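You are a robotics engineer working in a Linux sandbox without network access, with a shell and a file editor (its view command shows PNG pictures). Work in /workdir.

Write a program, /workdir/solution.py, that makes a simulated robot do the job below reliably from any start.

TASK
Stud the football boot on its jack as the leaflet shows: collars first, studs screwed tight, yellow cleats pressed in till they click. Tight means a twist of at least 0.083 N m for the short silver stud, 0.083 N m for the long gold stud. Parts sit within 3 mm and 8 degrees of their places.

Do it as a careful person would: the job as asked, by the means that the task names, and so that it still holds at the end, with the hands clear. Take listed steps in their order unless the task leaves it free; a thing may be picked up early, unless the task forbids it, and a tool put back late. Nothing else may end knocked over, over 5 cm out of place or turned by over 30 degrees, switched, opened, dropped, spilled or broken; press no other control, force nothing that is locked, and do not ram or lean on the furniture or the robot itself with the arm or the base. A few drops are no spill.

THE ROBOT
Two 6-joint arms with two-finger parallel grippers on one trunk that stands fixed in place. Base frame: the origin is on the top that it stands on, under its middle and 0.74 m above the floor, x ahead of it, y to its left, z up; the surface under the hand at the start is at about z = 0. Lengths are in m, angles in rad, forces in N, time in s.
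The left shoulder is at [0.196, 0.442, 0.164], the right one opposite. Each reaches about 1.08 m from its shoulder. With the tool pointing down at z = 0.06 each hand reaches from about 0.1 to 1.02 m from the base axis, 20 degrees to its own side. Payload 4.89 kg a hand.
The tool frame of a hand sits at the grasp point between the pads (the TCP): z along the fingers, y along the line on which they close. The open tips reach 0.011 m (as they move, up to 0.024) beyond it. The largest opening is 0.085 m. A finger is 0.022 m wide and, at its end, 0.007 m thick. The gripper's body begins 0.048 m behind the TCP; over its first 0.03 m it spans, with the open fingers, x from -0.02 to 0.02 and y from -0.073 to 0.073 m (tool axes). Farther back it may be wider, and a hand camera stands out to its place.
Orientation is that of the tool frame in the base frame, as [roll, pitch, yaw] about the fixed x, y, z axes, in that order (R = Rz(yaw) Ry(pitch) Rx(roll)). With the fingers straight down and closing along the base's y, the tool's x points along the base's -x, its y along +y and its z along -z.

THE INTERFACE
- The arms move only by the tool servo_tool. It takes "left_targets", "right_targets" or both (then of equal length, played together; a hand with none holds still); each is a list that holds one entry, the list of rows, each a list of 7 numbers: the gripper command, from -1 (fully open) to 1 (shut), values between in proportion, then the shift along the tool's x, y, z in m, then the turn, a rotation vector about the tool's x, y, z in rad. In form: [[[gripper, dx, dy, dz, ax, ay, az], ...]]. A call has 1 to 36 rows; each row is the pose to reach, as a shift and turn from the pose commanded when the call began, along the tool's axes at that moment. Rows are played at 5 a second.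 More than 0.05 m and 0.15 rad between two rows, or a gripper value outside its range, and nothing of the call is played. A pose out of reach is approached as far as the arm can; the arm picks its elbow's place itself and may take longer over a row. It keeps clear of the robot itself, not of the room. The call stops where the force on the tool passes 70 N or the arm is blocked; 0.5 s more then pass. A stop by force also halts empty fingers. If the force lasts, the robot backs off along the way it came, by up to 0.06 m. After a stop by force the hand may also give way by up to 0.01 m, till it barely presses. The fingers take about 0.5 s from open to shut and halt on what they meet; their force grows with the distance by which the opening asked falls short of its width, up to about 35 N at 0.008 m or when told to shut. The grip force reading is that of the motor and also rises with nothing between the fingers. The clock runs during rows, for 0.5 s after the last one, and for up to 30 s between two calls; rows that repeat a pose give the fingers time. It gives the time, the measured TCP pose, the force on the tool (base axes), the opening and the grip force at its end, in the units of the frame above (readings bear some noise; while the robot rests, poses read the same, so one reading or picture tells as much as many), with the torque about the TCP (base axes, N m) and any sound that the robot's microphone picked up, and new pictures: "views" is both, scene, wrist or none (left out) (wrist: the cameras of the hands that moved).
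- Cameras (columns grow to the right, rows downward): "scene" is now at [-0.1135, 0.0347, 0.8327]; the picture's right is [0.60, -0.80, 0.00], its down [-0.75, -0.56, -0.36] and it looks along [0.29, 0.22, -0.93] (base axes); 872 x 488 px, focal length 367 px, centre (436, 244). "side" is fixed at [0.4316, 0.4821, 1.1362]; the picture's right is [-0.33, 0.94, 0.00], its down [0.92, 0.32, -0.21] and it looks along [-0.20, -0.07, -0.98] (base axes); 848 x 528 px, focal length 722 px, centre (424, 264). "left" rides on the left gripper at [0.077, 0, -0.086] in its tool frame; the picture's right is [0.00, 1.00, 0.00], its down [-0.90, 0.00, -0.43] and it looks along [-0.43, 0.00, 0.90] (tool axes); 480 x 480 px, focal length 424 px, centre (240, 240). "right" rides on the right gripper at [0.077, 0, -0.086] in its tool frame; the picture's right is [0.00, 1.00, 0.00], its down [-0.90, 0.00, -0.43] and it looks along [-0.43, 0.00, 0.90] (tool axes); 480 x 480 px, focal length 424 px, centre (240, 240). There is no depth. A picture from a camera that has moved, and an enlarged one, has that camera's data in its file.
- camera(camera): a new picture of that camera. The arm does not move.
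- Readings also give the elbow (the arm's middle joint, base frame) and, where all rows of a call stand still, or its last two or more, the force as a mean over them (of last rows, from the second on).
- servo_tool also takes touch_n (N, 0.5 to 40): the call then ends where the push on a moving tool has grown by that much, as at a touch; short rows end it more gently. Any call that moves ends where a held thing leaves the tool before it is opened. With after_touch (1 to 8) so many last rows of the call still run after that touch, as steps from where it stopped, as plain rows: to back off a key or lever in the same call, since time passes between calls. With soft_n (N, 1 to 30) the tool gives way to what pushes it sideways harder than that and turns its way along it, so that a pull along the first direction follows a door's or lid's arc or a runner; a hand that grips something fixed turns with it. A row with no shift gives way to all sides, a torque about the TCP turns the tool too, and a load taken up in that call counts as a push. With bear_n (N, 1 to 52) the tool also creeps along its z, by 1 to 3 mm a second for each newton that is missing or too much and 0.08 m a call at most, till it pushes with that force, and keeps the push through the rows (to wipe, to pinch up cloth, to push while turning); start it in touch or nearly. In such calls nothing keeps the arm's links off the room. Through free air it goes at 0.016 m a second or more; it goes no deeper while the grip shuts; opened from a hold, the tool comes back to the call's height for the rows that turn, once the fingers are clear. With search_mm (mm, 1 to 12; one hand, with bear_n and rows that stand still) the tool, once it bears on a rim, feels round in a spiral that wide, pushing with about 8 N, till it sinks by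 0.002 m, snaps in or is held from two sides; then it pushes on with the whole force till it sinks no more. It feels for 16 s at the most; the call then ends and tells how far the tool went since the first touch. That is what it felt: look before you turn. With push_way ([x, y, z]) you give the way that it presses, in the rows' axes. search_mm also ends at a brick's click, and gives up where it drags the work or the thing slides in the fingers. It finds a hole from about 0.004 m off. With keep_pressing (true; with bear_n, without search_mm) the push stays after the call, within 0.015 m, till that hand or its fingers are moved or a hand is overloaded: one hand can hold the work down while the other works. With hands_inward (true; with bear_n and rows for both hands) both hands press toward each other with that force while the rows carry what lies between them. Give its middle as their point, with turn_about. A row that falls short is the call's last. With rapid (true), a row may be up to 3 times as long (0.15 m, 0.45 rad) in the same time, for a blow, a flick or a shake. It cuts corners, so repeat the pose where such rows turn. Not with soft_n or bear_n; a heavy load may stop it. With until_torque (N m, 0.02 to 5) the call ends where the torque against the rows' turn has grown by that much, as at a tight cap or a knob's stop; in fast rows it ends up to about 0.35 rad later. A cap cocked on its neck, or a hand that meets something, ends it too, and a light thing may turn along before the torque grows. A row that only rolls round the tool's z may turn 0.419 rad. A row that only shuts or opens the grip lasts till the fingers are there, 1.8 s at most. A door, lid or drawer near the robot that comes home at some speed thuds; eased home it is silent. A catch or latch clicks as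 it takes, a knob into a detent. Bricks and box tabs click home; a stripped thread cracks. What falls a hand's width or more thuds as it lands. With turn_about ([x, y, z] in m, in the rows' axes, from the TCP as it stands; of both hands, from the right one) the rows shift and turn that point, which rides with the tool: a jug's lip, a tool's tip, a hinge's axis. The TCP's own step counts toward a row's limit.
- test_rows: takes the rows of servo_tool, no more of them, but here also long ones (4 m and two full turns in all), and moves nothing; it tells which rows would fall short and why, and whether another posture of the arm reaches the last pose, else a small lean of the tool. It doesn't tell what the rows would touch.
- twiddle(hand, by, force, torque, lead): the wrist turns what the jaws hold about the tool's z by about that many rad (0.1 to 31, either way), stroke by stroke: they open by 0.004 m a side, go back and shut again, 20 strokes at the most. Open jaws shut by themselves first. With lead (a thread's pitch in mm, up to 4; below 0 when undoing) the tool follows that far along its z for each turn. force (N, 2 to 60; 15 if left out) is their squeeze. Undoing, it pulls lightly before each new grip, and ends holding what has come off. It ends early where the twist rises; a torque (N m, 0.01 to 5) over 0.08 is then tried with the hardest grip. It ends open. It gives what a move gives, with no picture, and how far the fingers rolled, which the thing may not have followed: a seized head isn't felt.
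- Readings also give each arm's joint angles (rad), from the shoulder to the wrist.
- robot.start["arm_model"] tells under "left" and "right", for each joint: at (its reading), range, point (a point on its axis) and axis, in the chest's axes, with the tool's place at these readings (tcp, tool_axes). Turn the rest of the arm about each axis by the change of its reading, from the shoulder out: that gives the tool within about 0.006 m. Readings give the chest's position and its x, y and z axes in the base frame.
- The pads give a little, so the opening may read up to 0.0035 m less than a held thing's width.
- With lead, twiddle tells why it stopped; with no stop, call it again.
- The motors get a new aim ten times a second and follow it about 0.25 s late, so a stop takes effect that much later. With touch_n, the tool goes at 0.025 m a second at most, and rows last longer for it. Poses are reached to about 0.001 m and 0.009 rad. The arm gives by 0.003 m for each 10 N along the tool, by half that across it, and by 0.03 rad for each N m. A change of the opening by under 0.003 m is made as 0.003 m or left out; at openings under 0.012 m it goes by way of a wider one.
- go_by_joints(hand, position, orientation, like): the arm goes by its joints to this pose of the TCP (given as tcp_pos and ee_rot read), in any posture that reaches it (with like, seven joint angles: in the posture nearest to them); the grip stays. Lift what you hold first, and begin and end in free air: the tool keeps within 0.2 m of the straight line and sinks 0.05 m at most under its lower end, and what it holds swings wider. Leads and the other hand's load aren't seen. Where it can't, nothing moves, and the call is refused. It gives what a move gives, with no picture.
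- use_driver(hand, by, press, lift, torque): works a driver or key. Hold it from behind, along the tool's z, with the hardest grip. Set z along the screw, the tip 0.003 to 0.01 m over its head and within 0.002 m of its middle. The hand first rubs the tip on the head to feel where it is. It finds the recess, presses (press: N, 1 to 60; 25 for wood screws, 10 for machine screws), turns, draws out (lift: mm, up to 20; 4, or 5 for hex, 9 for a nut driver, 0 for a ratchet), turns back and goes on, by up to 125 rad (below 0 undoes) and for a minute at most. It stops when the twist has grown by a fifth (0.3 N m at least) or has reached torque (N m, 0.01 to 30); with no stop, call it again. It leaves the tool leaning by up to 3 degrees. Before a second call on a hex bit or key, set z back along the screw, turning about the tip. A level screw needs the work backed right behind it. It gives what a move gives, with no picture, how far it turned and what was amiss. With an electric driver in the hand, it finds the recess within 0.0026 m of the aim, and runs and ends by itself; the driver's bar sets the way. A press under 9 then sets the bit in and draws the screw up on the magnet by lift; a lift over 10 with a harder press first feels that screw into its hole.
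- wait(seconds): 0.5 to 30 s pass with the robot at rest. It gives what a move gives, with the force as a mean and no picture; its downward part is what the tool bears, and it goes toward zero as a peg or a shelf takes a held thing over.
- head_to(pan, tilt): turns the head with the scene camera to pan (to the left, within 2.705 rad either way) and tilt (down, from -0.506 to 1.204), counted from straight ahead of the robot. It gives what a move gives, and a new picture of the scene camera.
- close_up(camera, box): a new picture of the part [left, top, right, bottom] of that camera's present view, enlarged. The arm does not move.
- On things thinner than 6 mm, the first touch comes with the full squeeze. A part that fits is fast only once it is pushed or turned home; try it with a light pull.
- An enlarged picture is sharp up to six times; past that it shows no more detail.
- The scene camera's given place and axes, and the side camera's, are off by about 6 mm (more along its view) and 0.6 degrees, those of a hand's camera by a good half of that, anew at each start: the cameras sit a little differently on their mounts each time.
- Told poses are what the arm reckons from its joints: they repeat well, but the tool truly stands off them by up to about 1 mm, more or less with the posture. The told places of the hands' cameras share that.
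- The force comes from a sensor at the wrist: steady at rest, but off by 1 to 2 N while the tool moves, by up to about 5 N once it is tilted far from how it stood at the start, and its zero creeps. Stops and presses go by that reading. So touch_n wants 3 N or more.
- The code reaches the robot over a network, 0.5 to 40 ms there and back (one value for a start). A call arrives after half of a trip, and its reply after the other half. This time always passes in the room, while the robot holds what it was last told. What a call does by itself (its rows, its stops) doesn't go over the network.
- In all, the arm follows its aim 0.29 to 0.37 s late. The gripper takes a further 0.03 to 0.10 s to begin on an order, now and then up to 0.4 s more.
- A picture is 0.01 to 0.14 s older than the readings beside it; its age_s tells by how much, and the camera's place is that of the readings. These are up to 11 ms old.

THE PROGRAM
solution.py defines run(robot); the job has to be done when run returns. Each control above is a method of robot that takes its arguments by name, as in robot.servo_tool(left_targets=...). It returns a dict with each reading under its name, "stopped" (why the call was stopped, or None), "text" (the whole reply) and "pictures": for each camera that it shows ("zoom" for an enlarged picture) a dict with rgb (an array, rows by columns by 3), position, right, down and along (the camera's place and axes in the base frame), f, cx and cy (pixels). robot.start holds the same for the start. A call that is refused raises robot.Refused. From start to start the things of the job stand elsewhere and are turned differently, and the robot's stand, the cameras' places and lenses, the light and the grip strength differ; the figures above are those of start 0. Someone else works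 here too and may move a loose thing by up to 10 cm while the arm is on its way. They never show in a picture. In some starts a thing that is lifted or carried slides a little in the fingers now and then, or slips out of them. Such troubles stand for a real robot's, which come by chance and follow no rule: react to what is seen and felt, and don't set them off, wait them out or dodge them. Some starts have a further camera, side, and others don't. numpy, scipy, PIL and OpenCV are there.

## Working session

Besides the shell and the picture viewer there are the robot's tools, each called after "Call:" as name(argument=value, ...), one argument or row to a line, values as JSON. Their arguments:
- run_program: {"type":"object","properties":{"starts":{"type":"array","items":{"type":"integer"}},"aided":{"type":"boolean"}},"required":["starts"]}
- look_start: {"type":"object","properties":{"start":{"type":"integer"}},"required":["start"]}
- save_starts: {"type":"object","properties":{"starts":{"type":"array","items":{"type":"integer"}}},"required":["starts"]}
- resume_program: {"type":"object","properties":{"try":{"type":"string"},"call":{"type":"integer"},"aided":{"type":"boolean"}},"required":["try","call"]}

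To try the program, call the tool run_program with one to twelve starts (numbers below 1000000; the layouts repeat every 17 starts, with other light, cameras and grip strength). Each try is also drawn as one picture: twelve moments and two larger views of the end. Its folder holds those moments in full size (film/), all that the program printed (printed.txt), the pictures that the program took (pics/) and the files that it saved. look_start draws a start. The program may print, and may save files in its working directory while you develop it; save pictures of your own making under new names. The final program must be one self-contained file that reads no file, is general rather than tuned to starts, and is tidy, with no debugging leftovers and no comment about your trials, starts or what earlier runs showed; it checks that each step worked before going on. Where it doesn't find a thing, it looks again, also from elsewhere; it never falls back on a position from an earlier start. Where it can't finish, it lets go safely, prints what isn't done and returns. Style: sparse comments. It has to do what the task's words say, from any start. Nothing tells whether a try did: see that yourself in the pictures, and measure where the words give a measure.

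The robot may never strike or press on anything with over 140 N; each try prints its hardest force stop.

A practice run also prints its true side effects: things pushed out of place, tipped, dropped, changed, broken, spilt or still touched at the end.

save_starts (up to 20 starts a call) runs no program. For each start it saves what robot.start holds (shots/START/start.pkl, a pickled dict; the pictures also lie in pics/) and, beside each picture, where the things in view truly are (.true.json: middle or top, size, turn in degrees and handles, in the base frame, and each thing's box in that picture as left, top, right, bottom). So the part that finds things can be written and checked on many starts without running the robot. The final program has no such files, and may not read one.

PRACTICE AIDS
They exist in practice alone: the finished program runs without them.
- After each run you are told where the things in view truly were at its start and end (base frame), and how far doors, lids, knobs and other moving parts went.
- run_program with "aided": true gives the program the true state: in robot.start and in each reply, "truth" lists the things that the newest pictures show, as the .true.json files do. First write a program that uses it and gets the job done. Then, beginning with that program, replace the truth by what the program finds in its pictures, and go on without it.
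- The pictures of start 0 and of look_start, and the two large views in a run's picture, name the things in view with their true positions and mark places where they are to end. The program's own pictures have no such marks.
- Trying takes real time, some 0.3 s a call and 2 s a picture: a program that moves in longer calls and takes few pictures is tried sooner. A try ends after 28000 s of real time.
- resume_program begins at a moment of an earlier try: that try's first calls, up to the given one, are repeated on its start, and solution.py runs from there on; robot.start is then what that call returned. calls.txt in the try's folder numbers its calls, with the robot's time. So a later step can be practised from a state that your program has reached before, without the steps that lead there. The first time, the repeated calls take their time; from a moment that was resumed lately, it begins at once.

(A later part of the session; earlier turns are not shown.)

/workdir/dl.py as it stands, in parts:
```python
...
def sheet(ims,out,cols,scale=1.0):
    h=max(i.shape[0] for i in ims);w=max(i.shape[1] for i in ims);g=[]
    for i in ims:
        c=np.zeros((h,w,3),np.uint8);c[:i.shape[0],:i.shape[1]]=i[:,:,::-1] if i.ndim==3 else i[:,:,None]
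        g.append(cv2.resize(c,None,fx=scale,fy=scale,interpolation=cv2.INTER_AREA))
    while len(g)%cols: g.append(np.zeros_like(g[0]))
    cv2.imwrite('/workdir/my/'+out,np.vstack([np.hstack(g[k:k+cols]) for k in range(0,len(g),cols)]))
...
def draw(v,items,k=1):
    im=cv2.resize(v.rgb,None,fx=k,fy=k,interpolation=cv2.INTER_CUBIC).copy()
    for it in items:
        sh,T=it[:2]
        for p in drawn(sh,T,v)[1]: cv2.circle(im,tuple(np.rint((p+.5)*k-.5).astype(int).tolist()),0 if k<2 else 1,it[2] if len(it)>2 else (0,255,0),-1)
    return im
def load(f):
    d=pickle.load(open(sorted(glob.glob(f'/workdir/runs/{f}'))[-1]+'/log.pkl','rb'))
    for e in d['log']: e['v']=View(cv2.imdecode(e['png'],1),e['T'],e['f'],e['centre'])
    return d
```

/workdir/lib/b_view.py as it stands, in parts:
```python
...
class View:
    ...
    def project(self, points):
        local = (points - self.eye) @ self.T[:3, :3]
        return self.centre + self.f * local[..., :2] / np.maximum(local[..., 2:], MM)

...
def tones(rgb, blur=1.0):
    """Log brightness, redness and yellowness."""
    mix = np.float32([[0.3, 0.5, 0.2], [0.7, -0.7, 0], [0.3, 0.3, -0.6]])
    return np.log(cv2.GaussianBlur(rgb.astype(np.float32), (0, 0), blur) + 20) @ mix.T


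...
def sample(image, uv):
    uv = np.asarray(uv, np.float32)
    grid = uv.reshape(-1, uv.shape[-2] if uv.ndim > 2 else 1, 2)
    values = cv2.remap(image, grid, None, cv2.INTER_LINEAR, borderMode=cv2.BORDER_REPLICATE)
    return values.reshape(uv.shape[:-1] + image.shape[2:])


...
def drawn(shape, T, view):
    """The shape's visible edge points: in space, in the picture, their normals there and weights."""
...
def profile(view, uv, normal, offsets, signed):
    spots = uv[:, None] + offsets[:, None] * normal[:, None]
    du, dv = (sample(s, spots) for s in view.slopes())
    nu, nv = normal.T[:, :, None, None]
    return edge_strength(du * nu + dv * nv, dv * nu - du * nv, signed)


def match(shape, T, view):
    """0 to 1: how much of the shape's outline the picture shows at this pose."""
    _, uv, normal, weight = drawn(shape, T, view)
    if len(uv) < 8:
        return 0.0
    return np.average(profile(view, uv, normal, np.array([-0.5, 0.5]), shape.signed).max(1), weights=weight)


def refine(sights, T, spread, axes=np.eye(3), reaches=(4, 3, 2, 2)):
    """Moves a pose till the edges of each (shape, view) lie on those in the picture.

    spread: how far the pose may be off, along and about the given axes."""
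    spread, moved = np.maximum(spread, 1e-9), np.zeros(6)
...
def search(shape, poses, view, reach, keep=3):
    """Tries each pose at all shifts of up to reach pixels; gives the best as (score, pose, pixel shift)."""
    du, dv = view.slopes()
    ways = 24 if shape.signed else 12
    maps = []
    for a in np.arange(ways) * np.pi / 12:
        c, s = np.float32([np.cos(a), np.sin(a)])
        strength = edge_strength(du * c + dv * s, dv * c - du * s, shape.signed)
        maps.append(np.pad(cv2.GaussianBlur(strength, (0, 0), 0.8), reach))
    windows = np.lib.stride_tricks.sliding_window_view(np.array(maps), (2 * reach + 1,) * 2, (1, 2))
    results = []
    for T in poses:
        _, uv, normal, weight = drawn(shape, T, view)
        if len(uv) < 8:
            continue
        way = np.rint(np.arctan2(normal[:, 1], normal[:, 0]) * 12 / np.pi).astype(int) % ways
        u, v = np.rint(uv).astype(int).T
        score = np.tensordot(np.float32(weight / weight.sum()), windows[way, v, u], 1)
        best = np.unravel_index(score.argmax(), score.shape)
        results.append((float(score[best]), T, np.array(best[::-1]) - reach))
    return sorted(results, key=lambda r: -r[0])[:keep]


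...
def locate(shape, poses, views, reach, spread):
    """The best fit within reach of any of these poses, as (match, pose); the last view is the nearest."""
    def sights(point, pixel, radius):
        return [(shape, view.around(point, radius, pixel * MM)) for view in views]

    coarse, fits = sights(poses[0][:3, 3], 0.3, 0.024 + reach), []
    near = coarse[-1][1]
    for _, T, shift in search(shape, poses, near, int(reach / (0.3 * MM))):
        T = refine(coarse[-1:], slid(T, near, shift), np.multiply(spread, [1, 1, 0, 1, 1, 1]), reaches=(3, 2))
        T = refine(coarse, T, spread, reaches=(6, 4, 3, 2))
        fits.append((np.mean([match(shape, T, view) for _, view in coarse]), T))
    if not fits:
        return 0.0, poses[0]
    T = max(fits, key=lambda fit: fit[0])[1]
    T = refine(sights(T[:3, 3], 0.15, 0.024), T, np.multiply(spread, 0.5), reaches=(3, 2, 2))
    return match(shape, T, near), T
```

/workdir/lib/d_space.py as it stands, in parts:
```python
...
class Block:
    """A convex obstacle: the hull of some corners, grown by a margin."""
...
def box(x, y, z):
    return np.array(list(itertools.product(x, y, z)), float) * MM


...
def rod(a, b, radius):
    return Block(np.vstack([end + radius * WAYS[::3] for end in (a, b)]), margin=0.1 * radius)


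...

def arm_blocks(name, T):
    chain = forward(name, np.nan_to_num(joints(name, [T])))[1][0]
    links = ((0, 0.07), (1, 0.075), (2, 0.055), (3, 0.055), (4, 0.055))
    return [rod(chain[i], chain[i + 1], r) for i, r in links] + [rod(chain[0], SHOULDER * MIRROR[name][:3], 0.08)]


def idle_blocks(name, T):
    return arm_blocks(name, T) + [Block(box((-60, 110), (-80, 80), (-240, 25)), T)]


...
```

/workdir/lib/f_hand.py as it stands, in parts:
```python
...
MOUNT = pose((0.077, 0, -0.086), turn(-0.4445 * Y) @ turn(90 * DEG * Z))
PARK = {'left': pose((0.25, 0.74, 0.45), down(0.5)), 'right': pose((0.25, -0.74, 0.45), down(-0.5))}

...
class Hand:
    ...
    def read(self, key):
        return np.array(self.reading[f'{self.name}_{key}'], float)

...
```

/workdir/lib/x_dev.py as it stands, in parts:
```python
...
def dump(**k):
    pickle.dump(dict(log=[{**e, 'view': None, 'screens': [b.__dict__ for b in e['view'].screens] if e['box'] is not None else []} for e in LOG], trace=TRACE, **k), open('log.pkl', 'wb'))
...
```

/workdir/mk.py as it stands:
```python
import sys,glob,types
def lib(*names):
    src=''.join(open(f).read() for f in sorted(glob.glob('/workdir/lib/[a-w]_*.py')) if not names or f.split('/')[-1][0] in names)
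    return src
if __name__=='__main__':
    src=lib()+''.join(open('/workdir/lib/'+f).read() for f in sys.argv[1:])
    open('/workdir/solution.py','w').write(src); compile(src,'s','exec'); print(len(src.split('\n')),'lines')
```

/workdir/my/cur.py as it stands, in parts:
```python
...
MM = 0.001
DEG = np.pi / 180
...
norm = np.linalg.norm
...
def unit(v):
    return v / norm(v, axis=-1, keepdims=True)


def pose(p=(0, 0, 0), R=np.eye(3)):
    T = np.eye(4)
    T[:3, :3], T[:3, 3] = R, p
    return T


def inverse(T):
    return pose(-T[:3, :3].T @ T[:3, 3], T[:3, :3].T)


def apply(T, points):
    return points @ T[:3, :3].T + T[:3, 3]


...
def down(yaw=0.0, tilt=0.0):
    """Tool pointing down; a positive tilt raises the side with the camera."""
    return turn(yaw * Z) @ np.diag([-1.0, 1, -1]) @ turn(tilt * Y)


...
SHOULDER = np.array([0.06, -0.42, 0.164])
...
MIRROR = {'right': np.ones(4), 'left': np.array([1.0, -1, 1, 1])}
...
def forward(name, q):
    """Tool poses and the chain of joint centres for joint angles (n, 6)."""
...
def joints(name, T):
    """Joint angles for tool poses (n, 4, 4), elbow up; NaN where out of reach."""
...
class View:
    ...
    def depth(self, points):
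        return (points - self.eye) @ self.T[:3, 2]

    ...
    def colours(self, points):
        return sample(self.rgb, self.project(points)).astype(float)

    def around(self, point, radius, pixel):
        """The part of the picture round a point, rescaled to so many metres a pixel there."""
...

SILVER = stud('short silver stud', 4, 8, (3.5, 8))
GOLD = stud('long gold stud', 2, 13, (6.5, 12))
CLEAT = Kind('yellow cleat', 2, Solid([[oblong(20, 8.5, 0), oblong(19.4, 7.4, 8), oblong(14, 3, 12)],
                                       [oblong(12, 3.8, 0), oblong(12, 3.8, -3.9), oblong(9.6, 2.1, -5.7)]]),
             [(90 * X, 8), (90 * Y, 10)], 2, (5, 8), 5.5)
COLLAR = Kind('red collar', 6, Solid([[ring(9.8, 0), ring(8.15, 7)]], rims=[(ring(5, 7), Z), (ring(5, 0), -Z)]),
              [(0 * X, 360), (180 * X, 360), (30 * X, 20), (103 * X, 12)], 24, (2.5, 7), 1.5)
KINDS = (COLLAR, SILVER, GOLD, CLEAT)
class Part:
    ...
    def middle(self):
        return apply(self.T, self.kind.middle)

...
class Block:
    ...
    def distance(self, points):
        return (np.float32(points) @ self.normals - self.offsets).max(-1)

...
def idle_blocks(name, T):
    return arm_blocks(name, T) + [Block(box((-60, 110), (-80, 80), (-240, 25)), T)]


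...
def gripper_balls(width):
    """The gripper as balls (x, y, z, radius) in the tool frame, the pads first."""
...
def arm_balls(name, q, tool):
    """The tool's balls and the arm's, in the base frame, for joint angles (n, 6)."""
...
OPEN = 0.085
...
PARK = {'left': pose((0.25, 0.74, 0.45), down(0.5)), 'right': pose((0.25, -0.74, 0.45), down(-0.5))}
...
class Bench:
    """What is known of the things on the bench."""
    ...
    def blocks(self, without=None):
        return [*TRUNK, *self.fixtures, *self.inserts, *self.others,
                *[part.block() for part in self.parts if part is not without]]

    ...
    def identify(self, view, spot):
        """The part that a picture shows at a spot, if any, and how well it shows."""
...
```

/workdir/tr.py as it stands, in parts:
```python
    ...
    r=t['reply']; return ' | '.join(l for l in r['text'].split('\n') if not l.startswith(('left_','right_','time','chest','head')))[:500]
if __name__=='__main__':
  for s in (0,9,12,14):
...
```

```bash
cd /workdir && python3 - <<'EOF'
from dl import *
print(joints('right',[PARK['right']]).round(2), forward('right',joints('right',[PARK['right']]))[1][0])
for s in (0,9,12,14):
    d=load(f'018_start{s}')
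    for t in d['trace']:
        if t.get('result'):
            T=pose(t['reply']['left_tcp_pos'],Rotation.from_euler('xyz',t['reply']['left_ee_rot']).as_matrix())
            B=arm_balls('left',joints('left',[T]),gripper_balls(OPEN))[0]
            D=np.array([b.distance(B[:,:3])-B[:,3] for b in idle_blocks('right',PARK['right'])]); k=np.unravel_index(D.argmin(),D.shape)
            print(s,D.min().round(3),k[0],k[1]-len(B),B[k[1]])
for p in ((0.25,-.74,.45),(0.3,-.72,.55),(0.33,-.72,.6),(0.36,-.7,.6),(0.3,-.72,.62)):
    for tilt in (0,-30):
        q=joints('right',[pose(p,down(-.5,tilt*DEG))]); print(p,tilt,q.round(2),forward('right',q)[1][0][[1,3,4,5]].round(2).tolist())
EOF
```

```text
[[-1.4  -0.3   1.55  1.25  1.57 -0.9 ]] [[ 0.1941 -0.3973  0.164 ]
 [ 0.1732 -0.2737  0.5701]
 [ 0.0391 -0.2964  0.5701]
 [ 0.1012 -0.6637  0.692 ]
 [ 0.2333 -0.6414  0.692 ]
 [ 0.25   -0.74    0.692 ]
 [ 0.25   -0.74    0.592 ]]
0 -0.004 0 -4 [ 0.2715 -0.2145  0.4281  0.062 ]
0 -0.003 0 -4 [ 0.2717 -0.2138  0.4281  0.062 ]
9 -0.029 0 -2 [ 0.2108 -0.2242  0.3775  0.062 ]
12 -0.021 0 -4 [ 0.2636 -0.2363  0.4135  0.062 ]
12 -0.021 0 -4 [ 0.2641 -0.2367  0.4132  0.062 ]
14 -0.016 0 -2 [ 0.246  -0.2244  0.3797  0.062 ]
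14 -0.016 0 -2 [ 0.246  -0.224   0.3796  0.062 ]
(0.25, -0.74, 0.45) 0 [[-1.4  -0.3   1.55  1.25  1.57 -0.9 ]] [[0.17, -0.27, 0.57], [0.1, -0.66, 0.69], [0.23, -0.64, 0.69], [0.25, -0.74, 0.69]]
(0.25, -0.74, 0.45) -30 [[-1.77 -0.57  1.83  1.42  1.07 -1.23]] [[0.24, -0.22, 0.52], [0.03, -0.56, 0.64], [0.16, -0.59, 0.64], [0.14, -0.68, 0.66]]
(0.3, -0.72, 0.55) 0 [[-1.25 -0.17  1.18  1.01  1.57 -0.75]] [[0.17, -0.31, 0.58], [0.14, -0.67, 0.79], [0.27, -0.63, 0.79], [0.3, -0.72, 0.79]]
(0.3, -0.72, 0.55) -30 [[-1.57 -0.48  1.54  1.33  1.12 -1.01]] [[0.2, -0.22, 0.54], [0.06, -0.57, 0.73], [0.19, -0.57, 0.73], [0.19, -0.66, 0.76]]
(0.33, -0.72, 0.6) 0 [[-1.18 -0.04  0.91  0.87  1.57 -0.68]] [[0.18, -0.35, 0.59], [0.17, -0.68, 0.84], [0.29, -0.63, 0.84], [0.33, -0.72, 0.84]]
(0.33, -0.72, 0.6) -30 [[-1.45 -0.39  1.36  1.3   1.15 -0.88]] [[0.18, -0.25, 0.56], [0.08, -0.58, 0.78], [0.21, -0.57, 0.78], [0.22, -0.66, 0.81]]
(0.36, -0.7, 0.6) 0 [[-1.08 -0.03  0.9   0.87  1.57 -0.58]] [[0.17, -0.35, 0.59], [0.19, -0.67, 0.84], [0.31, -0.61, 0.84], [0.36, -0.7, 0.84]]
(0.36, -0.7, 0.6) -30 [[-1.33 -0.38  1.37  1.36  1.19 -0.75]] [[0.15, -0.23, 0.56], [0.1, -0.58, 0.77], [0.23, -0.55, 0.77], [0.25, -0.64, 0.81]]
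(0.3, -0.72, 0.62) 0 [[-1.25 -0.05  0.85  0.8   1.57 -0.75]] [[0.18, -0.36, 0.59], [0.14, -0.67, 0.86], [0.27, -0.63, 0.86], [0.3, -0.72, 0.86]]
(0.3, -0.72, 0.62) -30 [[-1.57 -0.39  1.28  1.16  1.12 -1.01]] [[0.2, -0.26, 0.56], [0.06, -0.57, 0.8], [0.19, -0.57, 0.8], [0.19, -0.66, 0.83]]
```

```bash
cd /workdir && python3 - <<'EOF'
def sub(f,a,b):
    s=open(f).read(); assert a in s,(f,a); open(f,'w').write(s.replace(a,b))
sub('lib/f_hand.py',"PARK = {'left': pose((0.25, 0.74, 0.45), down(0.5)), 'right': pose((0.25, -0.74, 0.45), down(-0.5))}","PARK = {'left': pose((0.36, 0.7, 0.52), down(0.5)), 'right': pose((0.36, -0.7, 0.52), down(-0.5))}")
sub('lib/d_space.py','''def idle_blocks(name, T):
    return arm_blocks(name, T) + [Block(box((-60, 110), (-80, 80), (-240, 25)), T)]
''','''def idle_blocks(name, T):
    return arm_blocks(name, T, 0.025) + [Block(box((-60, 110), (-80, 80), (-240, 25)), T, 0.025)]
''')
sub('lib/d_space.py','def arm_blocks(name, T):','def arm_blocks(name, T, margin=0.0):')
sub('lib/d_space.py','''    return [rod(chain[i], chain[i + 1], r) for i, r in links] + [rod(chain[0], SHOULDER * MIRROR[name][:3], 0.08)]''','''    shoulder = rod(chain[0], SHOULDER * MIRROR[name][:3], 0.08 + margin)
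    return [shoulder, *[rod(chain[i], chain[i + 1], r + margin) for i, r in links]]''')
EOF
cat > id.py <<'EOF'
from dl import *
import time,sys
NAME={'red stud collar':COLLAR,'short silver stud':SILVER,'long gold stud':GOLD,'yellow cleat':CLEAT}
def blk(dd): b=Block.__new__(Block); b.__dict__=dd; return b
if __name__=='__main__':
  ims=[];R=[]
  for s in (0,9,12,14):
    d=load(f'018_start{s}'); b=Bench(*d['fix']); tr={tuple(x['centre']):NAME[x['name']] for x in d['truth'] if x['name'] in NAME}; P=np.array(list(tr))
    for e in d['log']:
        if e['tag'][0]=='spot':
            p=e['tag'][2]; v=e['v']; v.screens=[blk(x) for x in e['screens']]+[x for x in b.blocks() if x.distance(p[None])[0]<.15]; t=time.time()
            fits=b.identify(v,p); D=norm((P-p)[:,:2],axis=1); k=list(tr.values())[D.argmin()] if D.min()<.015 else None
            q,part=max(fits,key=lambda f:f[0])
            print(s,'%.1fs'%(time.time()-t),k and k.name[:7],' '.join('%.2f'%f[0] for f in fits),part.kind.name[:7],((part.middle()-P[D.argmin()])/MM).round(1) if k else '', '%.0f'%np.degrees(np.arccos(part.T[2,2])))
            im=draw(v,[(part.kind.shape,part.T)])[120:360,120:360].copy(); cv2.putText(im,'%.2f'%q,(5,20),0,.7,(255,255,0),2); ims.append(im); R.append((s,e['v'],p,k,fits))
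  sheet(ims,'a.png',13,.5); pickle.dump(R,open('my/id.pkl','wb'))
EOF
python3 id.py
```

```text
0 0.9s red col 0.93 0.58 0.60 0.66 red col [-0.6 -0.7 -0.5] 0
0 1.0s red col 0.93 0.55 0.59 0.64 red col [-0.7 -0.6 -0.5] 1
0 1.2s red col 0.93 0.56 0.60 0.65 red col [-0.8 -0.9 -0.5] 2
0 1.4s red col 0.93 0.58 0.61 0.66 red col [-0.8 -0.6 -0.5] 1
0 1.8s red col 0.93 0.53 0.57 0.64 red col [-0.9 -0.6 -0.5] 1
0 2.4s red col 0.87 0.59 0.60 0.61 red col [-0.5  0.1 -0.1] 31
0 1.6s None 0.75 0.68 0.56 0.62 red col  30
0 1.6s None 0.66 0.60 0.52 0.55 red col  40
0 1.6s None 0.75 0.72 0.53 0.66 red col  31
0 1.6s None 0.58 0.59 0.54 0.50 short s  91
0 1.4s None 0.65 0.61 0.55 0.61 red col  6
0 1.1s long go 0.62 0.65 0.88 0.63 long go [-0.9  0.3  0.5] 90
0 1.4s yellow  0.55 0.51 0.50 0.89 yellow  [-1.   0.7  0.3] 90
0 1.3s short s 0.74 0.70 0.51 0.63 red col [-2.3  1.3  2.6] 106
0 1.4s yellow  0.58 0.50 0.47 0.88 yellow  [-1.   0.2  0.3] 90
0 1.2s short s 0.49 0.64 0.48 0.68 yellow  [0.7 2.4 4. ] 90
0 0.9s short s 0.65 0.69 0.51 0.68 short s [-0.4  0.5  0.5] 91
0 0.9s short s 0.51 0.65 0.52 0.74 yellow  [1.3 1.8 4. ] 90
0 0.7s long go 0.61 0.58 0.88 0.71 long go [-1.   0.3  0.4] 91
0 0.9s long go 0.62 0.59 0.88 0.69 long go [-1.   0.2  0.3] 93
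9 1.4s red col 0.94 0.58 0.59 0.65 red col [ 0.9  0.1 -0.4] 165
9 1.3s red col 0.93 0.57 0.63 0.62 red col [-0.3 -0.5 -0.5] 1
9 1.3s red col 0.93 0.54 0.60 0.65 red col [ 0.2 -0.5 -0.5] 1
9 1.8s red col 0.87 0.60 0.60 0.65 red col [-0.3 -0.1 -0.1] 33
9 1.4s red col 0.94 0.53 0.57 0.66 red col [ 0.2 -0.4 -0.5] 1
9 1.2s red col 0.94 0.60 0.65 0.65 red col [-1.4 -0.3 -0.4] 165
9 1.4s None 0.66 0.63 0.50 0.65 red col  38
9 1.5s None 0.68 0.65 0.53 0.64 red col  30
9 1.4s None 0.49 0.52 0.40 0.34 short s  90
9 1.4s None 0.60 0.61 0.53 0.62 yellow   94
9 1.3s short s 0.68 0.60 0.52 0.59 red col [ 0.1 -1.3  2.8] 102
9 1.1s long go 0.64 0.60 0.88 0.72 long go [-0.1  0.2  0.4] 93
9 0.9s yellow  0.57 0.49 0.52 0.87 yellow  [ 0.4 -0.6  0.3] 90
9 0.8s yellow  0.59 0.46 0.49 0.81 yellow  [-0.5  0.1  0.3] 90
9 0.9s short s 0.55 0.67 0.50 0.62 short s [0.3 0.3 0.5] 89
9 1.2s long go 0.64 0.63 0.88 0.69 long go [-0.1 -0.4  0.4] 92
9 1.1s None 0.37 0.28 0.22 0.24 0.21 0.42 yellow   90
9 2.2s None 0.43 0.36 0.43 0.31 0.40 0.40 red col  96
9 1.0s short s 0.50 0.62 0.51 0.62 yellow  [-1.1 -2.7  4. ] 90
9 0.9s None 0.57 0.47 0.52 0.39 red col  6
9 0.9s None 0.62 0.50 0.58 0.57 red col  6
9 0.8s None 0.61 0.48 0.55 0.47 red col  32
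9 0.7s None 0.75 0.65 0.59 0.63 red col  27
9 0.8s None 0.56 0.45 0.54 0.46 red col  99
12 1.0s red col 0.93 0.56 0.59 0.63 red col [ 0.2  0.9 -0.4] 164
12 1.2s red col 0.92 0.54 0.60 0.64 red col [-0.5  0.1 -0.5] 2
12 1.3s red col 0.92 0.55 0.60 0.64 red col [-0.4 -0.3 -0.5] 1
12 1.5s red col 0.92 0.57 0.66 0.66 red col [-0.7  0.2 -0.5] 2
12 1.6s red col 0.93 0.53 0.55 0.64 red col [-0.4 -0.1 -0.5] 1
12 1.4s red col 0.93 0.58 0.62 0.64 red col [ 0.8  0.4 -0.4] 164
12 1.5s None 0.70 0.62 0.53 0.61 red col  35
12 1.2s None 0.71 0.60 0.48 0.60 red col  31
12 1.2s None 0.58 0.38 0.41 0.46 red col  110
12 1.3s short s 0.59 0.67 0.50 0.70 yellow  [0.5 2.6 4. ] 90
12 1.6s None 0.60 0.54 0.49 0.50 red col  8
12 1.5s None 0.52 0.60 0.51 0.54 short s  90
12 1.4s None 0.62 0.45 0.40 0.47 red col  97
12 1.2s None 0.47 0.37 0.26 0.45 red col  91
12 1.3s long go 0.66 0.60 0.88 0.69 long go [ 0.5 -0.2  0.3] 94
12 1.1s long go 0.68 0.59 0.89 0.71 long go [ 0.2 -0.4  0.4] 91
12 1.0s yellow  0.76 0.46 0.50 0.86 yellow  [-0.3 -0.1  0.1] 92
12 0.9s long go 0.64 0.58 0.87 0.72 long go [0.4 0.1 0.4] 92
12 0.9s yellow  0.68 0.51 0.49 0.88 yellow  [ 0.1 -0.5  0.4] 88
12 1.0s short s 0.62 0.62 0.45 0.67 yellow  [-3.2 -0.6  4. ] 90
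14 1.6s red col 0.93 0.58 0.59 0.65 red col [ 0.1  1.3 -0.4] 164
14 1.4s red col 0.92 0.59 0.59 0.61 red col [-0.3  0.1 -0.5] 2
14 1.5s red col 0.93 0.58 0.61 0.66 red col [-0.3  0.3 -0.5] 1
14 1.4s red col 0.93 0.58 0.62 0.65 red col [-0.1  0.1 -0.5] 4
14 1.8s red col 0.93 0.59 0.60 0.65 red col [ 0.6  1.  -0.4] 165
14 1.3s red col 0.93 0.57 0.61 0.66 red col [ 0.4  1.3 -0.4] 165
14 1.7s None 0.62 0.58 0.49 0.39 red col  24
14 1.5s None 0.70 0.62 0.53 0.61 red col  31
14 1.2s yellow  0.59 0.53 0.49 0.90 yellow  [0.3 0.4 0.2] 90
14 1.4s None 0.57 0.53 0.50 0.50 red col  39
14 1.2s None 0.58 0.57 0.50 0.50 red col  38
14 1.1s long go 0.62 0.66 0.86 0.64 long go [-0.4 -0.3  0.4] 92
14 1.1s None 0.62 0.43 0.41 0.46 red col  97
14 1.0s None 0.48 0.35 0.27 0.44 red col  90
14 0.9s short s 0.71 0.63 0.49 0.56 red col [-0.2 -0.3  3. ] 98
14 1.1s long go 0.65 0.58 0.88 0.71 long go [0.  0.6 0.4] 92
14 1.0s yellow  0.57 0.49 0.47 0.89 yellow  [0.5 0.  0.3] 90
14 1.1s short s 0.62 0.55 0.48 0.72 yellow  [2.4 0.9 4. ] 90
14 0.8s short s 0.50 0.65 0.47 0.66 yellow  [2.7 1.9 4. ] 90
```

```bash
cd /workdir && cat > id2.py <<'EOF'
from id import *
R=pickle.load(open('my/id.pkl','rb')); ims=[]
for s,v,p,k,fits in R:
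    if k and k.name==SILVER.name:
        T=fits[1][1].T; w=v.around(apply(T,SILVER.middle),.016,.16*MM); ims+=[w.rgb,draw(w,[(SILVER.shape,T,(255,0,0))])]
sheet(ims,'a.png',6,1)
EOF
python3 id2.py
```

```text
(no output)
```

View /workdir/my/a.png

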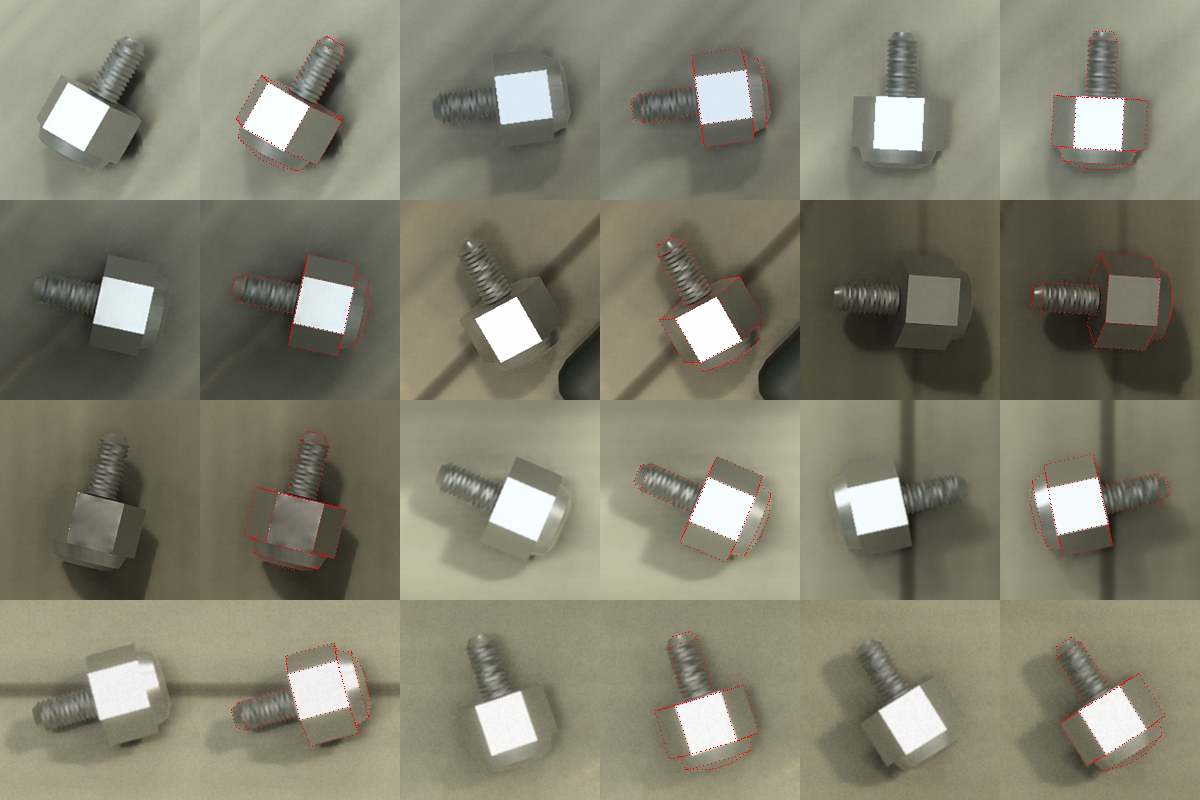

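```bash
cd /workdir && python3 - <<'EOF'
def sub(f,a,b):
    s=open(f).read(); assert a in s,(f,a); open(f,'w').write(s.replace(a,b))
sub('lib/b_view.py','''    _, uv, normal, weight = drawn(shape, T, view)
    if len(uv) < 8:
        return 0.0
    return np.average(profile(view, uv, normal, np.array([-0.5, 0.5]), shape.signed).max(1), weights=weight)
''','''    _, uv, normal, weight = drawn(shape, T, view)
    if len(uv) < 8:
        return 0.0
    return np.average(profile(view, uv, normal, np.array([-0.5, 0.5]), shape.signed).max(1), weights=weight)


def evidence(shape, T, view):
    """Like match, but counts for more the longer the outline that it explains."""
    return (match(shape, T, view) - 0.4) * drawn(shape, T, view)[3].sum()
''')
sub('lib/b_view.py','''        score = np.tensordot(np.float32(weight / weight.sum()), windows[way, v, u], 1)
''','''        score = np.tensordot(np.float32(weight), windows[way, v, u], 1) - 0.25 * weight.sum()
''')
sub('lib/b_view.py','''fits.append((np.mean([match(shape, T, view) for _, view in coarse]), T))''','''fits.append((sum(evidence(shape, T, view) for _, view in coarse), T))''')
EOF
cat > id3.py <<'EOF'
from id import *
def feats(kind,T,v):
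    w=v.around(apply(T,kind.middle),.02,.2*MM); pts=drawn(kind.shape,T,w)[0]
    if len(pts)<8: return (0,0,0,0)
    c=apply(T,4*MM*Z); l=apply(inverse(T),pts); pts=pts[l[:,2]>-1e-4]; t=np.median(sample(tones(w.rgb),w.project(c+.75*(pts-c))),0)
    sh=apply(T,np.array([(x,y,z) for x in (-1,1) for y in (-1,1) for z in np.arange(-9,-3,.3)])*MM); uv=w.project(sh); n=unit(w.project(sh+MM*T[:3,2])-uv)
    th=profile(w,uv,n,np.array([-1.,1]),False).max(1)
    return evidence(kind.shape,T,v.around(apply(T,kind.middle),.02,.3*MM)),t[1],t[2],np.quantile(th,.3)
R=[]
for s,v,p,k,fits in pickle.load(open('my/id.pkl','rb')):
    d=load(f'018_start{s}') if not R or R[-1][0]!=s else d
    fits=Bench(*d['fix']).identify(v,p)[:4] ; R.append((s,v,p,k,fits))
pickle.dump(R,open('my/id.pkl','wb'))
for i,kind in enumerate(KINDS):
    print(kind.name)
    A=[]
    for s,v,p,k,fits in R:
        q,part=[f for f in fits if f[1].kind is kind][0] if any(f[1].kind is kind for f in fits) else (0,None)
        if part: A.append((k is not None and k.name==kind.name,q,*feats(kind,part.T,v),np.degrees(np.arccos(part.T[2,2]))))
    A=np.array(A,float); print(' true min',A[A[:,0]>0].min(0)[1:].round(2),'max',A[A[:,0]>0].max(0)[1:].round(2))
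    F=A[(A[:,0]==0)&(A[:,1]>A[A[:,0]>0,1].min()-.15)]; key={0:3,1:5,2:5,3:4}[i]; print(F[np.argsort(-F[:,key])][:14 if i==1 else 4,1:].round(2))
EOF
python3 id3.py
```

```text
red collar
 true min [ 0.87 82.39  0.3   0.15  0.    0.23] max [  0.94 114.87   0.85   0.49   0.56  32.54]
[[  0.76  49.66   0.1    0.87   0.03  96.63]
 [  0.75  63.57   0.     0.     0.8   26.53]
 [  0.74  43.4   -0.01   0.03   0.04 105.85]
 [  0.75  56.89  -0.03  -0.     0.79  30.6 ]]
short silver stud
 true min [ 0.55 30.49 -0.03 -0.    0.07 88.66] max [ 0.7  60.79  0.02  0.07  0.47 92.04]
[[ 0.58 35.09  0.31  0.16  0.59 88.35]
 [ 0.6  38.65  0.55  0.3   0.58 89.45]
 [ 0.53 27.66  0.06  0.34  0.58 90.  ]
 [ 0.58 33.45  0.33  0.2   0.57 89.09]
 [ 0.52 22.74  0.32  0.3   0.57 88.99]
 [ 0.49 15.36  0.04  0.29  0.56 87.23]
 [ 0.57 32.41  0.35  0.19  0.53 89.55]
 [ 0.65 49.7   0.    0.    0.51 90.63]
 [ 0.49 16.52  0.13  0.74  0.48 86.55]
 [ 0.55 27.47  0.53  0.27  0.46 90.79]
 [ 0.5  18.93  0.08  0.55  0.46 87.22]
 [ 0.59 23.07  0.    0.    0.44 90.2 ]
 [ 0.53 25.08  0.34  0.24  0.44 88.91]
 [ 0.58 33.56  0.45  0.23  0.44 88.86]]
long gold stud
 true min [  0.86 100.16  -0.01   0.02   0.06  89.57] max [  0.89 110.29   0.16   0.61   0.29  93.52]
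[]
yellow cleat
 true min [ 0.81 78.81  0.04  0.29  0.31 87.97] max [ 0.9  99.27  0.13  0.74  0.59 91.85]
[[ 0.68 49.88  0.15  0.6   0.26 89.99]
 [ 0.72 61.66  0.09  0.57  0.16 90.93]
 [ 0.72 62.39 -0.    0.3   0.06 90.17]
 [ 0.72 61.87  0.02  0.22  0.18 90.78]]
```

```bash
cd /workdir && cat > id4.py <<'EOF'
from id import *
R=pickle.load(open('my/id.pkl','rb'))
def thread(T,v):
    z=np.arange(-9,-1,.1); side=unit(np.cross(T[:3,2],v.eye-T[:3,3])); up=np.cross(side,T[:3,2])
    P=T[:3,3]+(z[:,None]*T[:3,2]+np.linspace(-1.2,1.2,5)[:,None,None]*side+2*up)*MM
    g=np.log(v.colours(P).mean(-1)+20); hp=g-ndimage.gaussian_filter1d(g,4,axis=1)
    sp=np.sqrt((abs(np.fft.rfft(hp*np.hanning(80),axis=1))**2).mean(0))/20
    return np.quantile(abs(np.diff(ndimage.gaussian_filter1d(hp,1,axis=1),axis=1)).reshape(5,-1)[:,:76].reshape(5,4,19).mean((0,2)),0)*100, sp[4:15]*100
for s,v,p,k,fits in R:
    for q,part in fits:
        if part.kind.name==SILVER.name and (k is None and q>.5 or k and k.name==SILVER.name) or part.kind.name==GOLD.name and k and k.name==GOLD.name:
            a,b=thread(part.T,v); print(s,k and k.name[:6],'%.2f %.2f'%(q,a),b.round().astype(int), '%.2f'%(v.depth(p)/v.f/MM))
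EOF
python3 id4.py | sort -k2,2 -s
```

```text
0 None 0.68 0.28 [4 3 3 3 3 3 2 2 2 1 1] 0.15
0 None 0.66 0.26 [3 3 2 2 2 2 1 1 1 1 1] 0.15
0 None 0.72 0.28 [4 4 4 3 2 2 2 2 1 1 1] 0.15
0 None 0.50 0.58 [1 1 1 2 1 2 2 1 1 1 1] 0.15
0 None 0.61 0.40 [1 1 1 1 1 1 0 1 1 0 0] 0.15
9 None 0.63 0.24 [4 4 3 3 3 3 3 2 2 2 2] 0.15
9 None 0.63 0.37 [3 3 4 4 4 3 3 3 2 2 1] 0.15
9 None 0.61 0.36 [1 1 1 1 1 1 1 1 1 1 1] 0.15
9 None 0.50 0.19 [5 6 7 6 5 4 4 5 4 4 3] 0.15
9 None 0.65 0.30 [5 5 6 6 6 5 5 4 3 3 2] 0.15
12 None 0.67 0.15 [3 3 3 2 2 1 1 1 1 1 1] 0.14
12 None 0.60 0.24 [3 3 4 4 3 3 3 3 2 2 1] 0.15
12 None 0.54 0.39 [5 5 5 5 4 4 3 2 2 1 1] 0.15
12 None 0.58 0.23 [3 2 2 2 2 1 1 1 1 1 1] 0.15
14 None 0.59 0.50 [3 2 2 1 1 1 1 1 1 0 1] 0.15
14 None 0.62 0.79 [4 3 3 3 3 3 2 2 2 1 1] 0.15
14 None 0.52 0.89 [6 6 5 5 4 4 3 3 3 2 1] 0.15
14 None 0.57 0.74 [2 3 3 3 2 2 1 1 1 1 1] 0.15
0 long g 0.88 3.19 [ 2  5  5  4  5  6 10  5  3  3  3] 0.15
0 long g 0.88 3.04 [5 5 7 4 3 5 7 4 2 2 3] 0.15
0 long g 0.88 1.85 [3 4 3 2 3 3 5 3 2 2 2] 0.15
9 long g 0.88 2.36 [3 4 5 6 4 5 4 4 3 3 2] 0.15
9 long g 0.88 2.68 [3 3 7 7 3 3 8 4 2 3 3] 0.15
12 long g 0.88 3.01 [ 3  4  4  4  4  5 11  6  1  1  1] 0.15
12 long g 0.89 3.59 [ 3  2  4  4  2  6 12  6  1  2  2] 0.15
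12 long g 0.87 1.50 [4 3 3 4 3 3 3 3 2 2 1] 0.15
14 long g 0.86 1.91 [2 2 3 6 5 3 4 3 2 2 1] 0.15
14 long g 0.88 1.65 [2 1 2 3 3 3 4 3 2 1 1] 0.15
0 short  0.70 2.28 [1 2 3 3 2 4 7 4 1 2 1] 0.15
0 short  0.64 1.88 [3 4 5 3 3 4 6 4 2 2 2] 0.15
0 short  0.69 2.06 [3 3 4 6 3 4 7 4 1 3 2] 0.15
0 short  0.65 2.26 [4 4 4 5 5 7 8 6 4 2 2] 0.15
9 short  0.60 5.52 [ 5  7  8  8  6  7 16  8  5  4  2] 0.15
9 short  0.67 5.18 [ 7  8  5  5  3  9 15  9  2  3  3] 0.15
9 short  0.62 4.02 [ 4  6  3  3  4  8 15  8  3  2  1] 0.15
12 short  0.67 2.80 [3 3 2 4 2 5 8 4 1 1 1] 0.15
12 short  0.62 1.76 [3 3 4 7 5 4 5 3 2 2 1] 0.15
14 short  0.63 2.06 [2 2 4 3 3 5 7 4 1 1 1] 0.15
14 short  0.55 2.19 [5 7 5 3 4 2 5 3 1 1 1] 0.15
14 short  0.65 1.65 [3 4 3 2 3 2 3 2 2 1 0] 0.15
```

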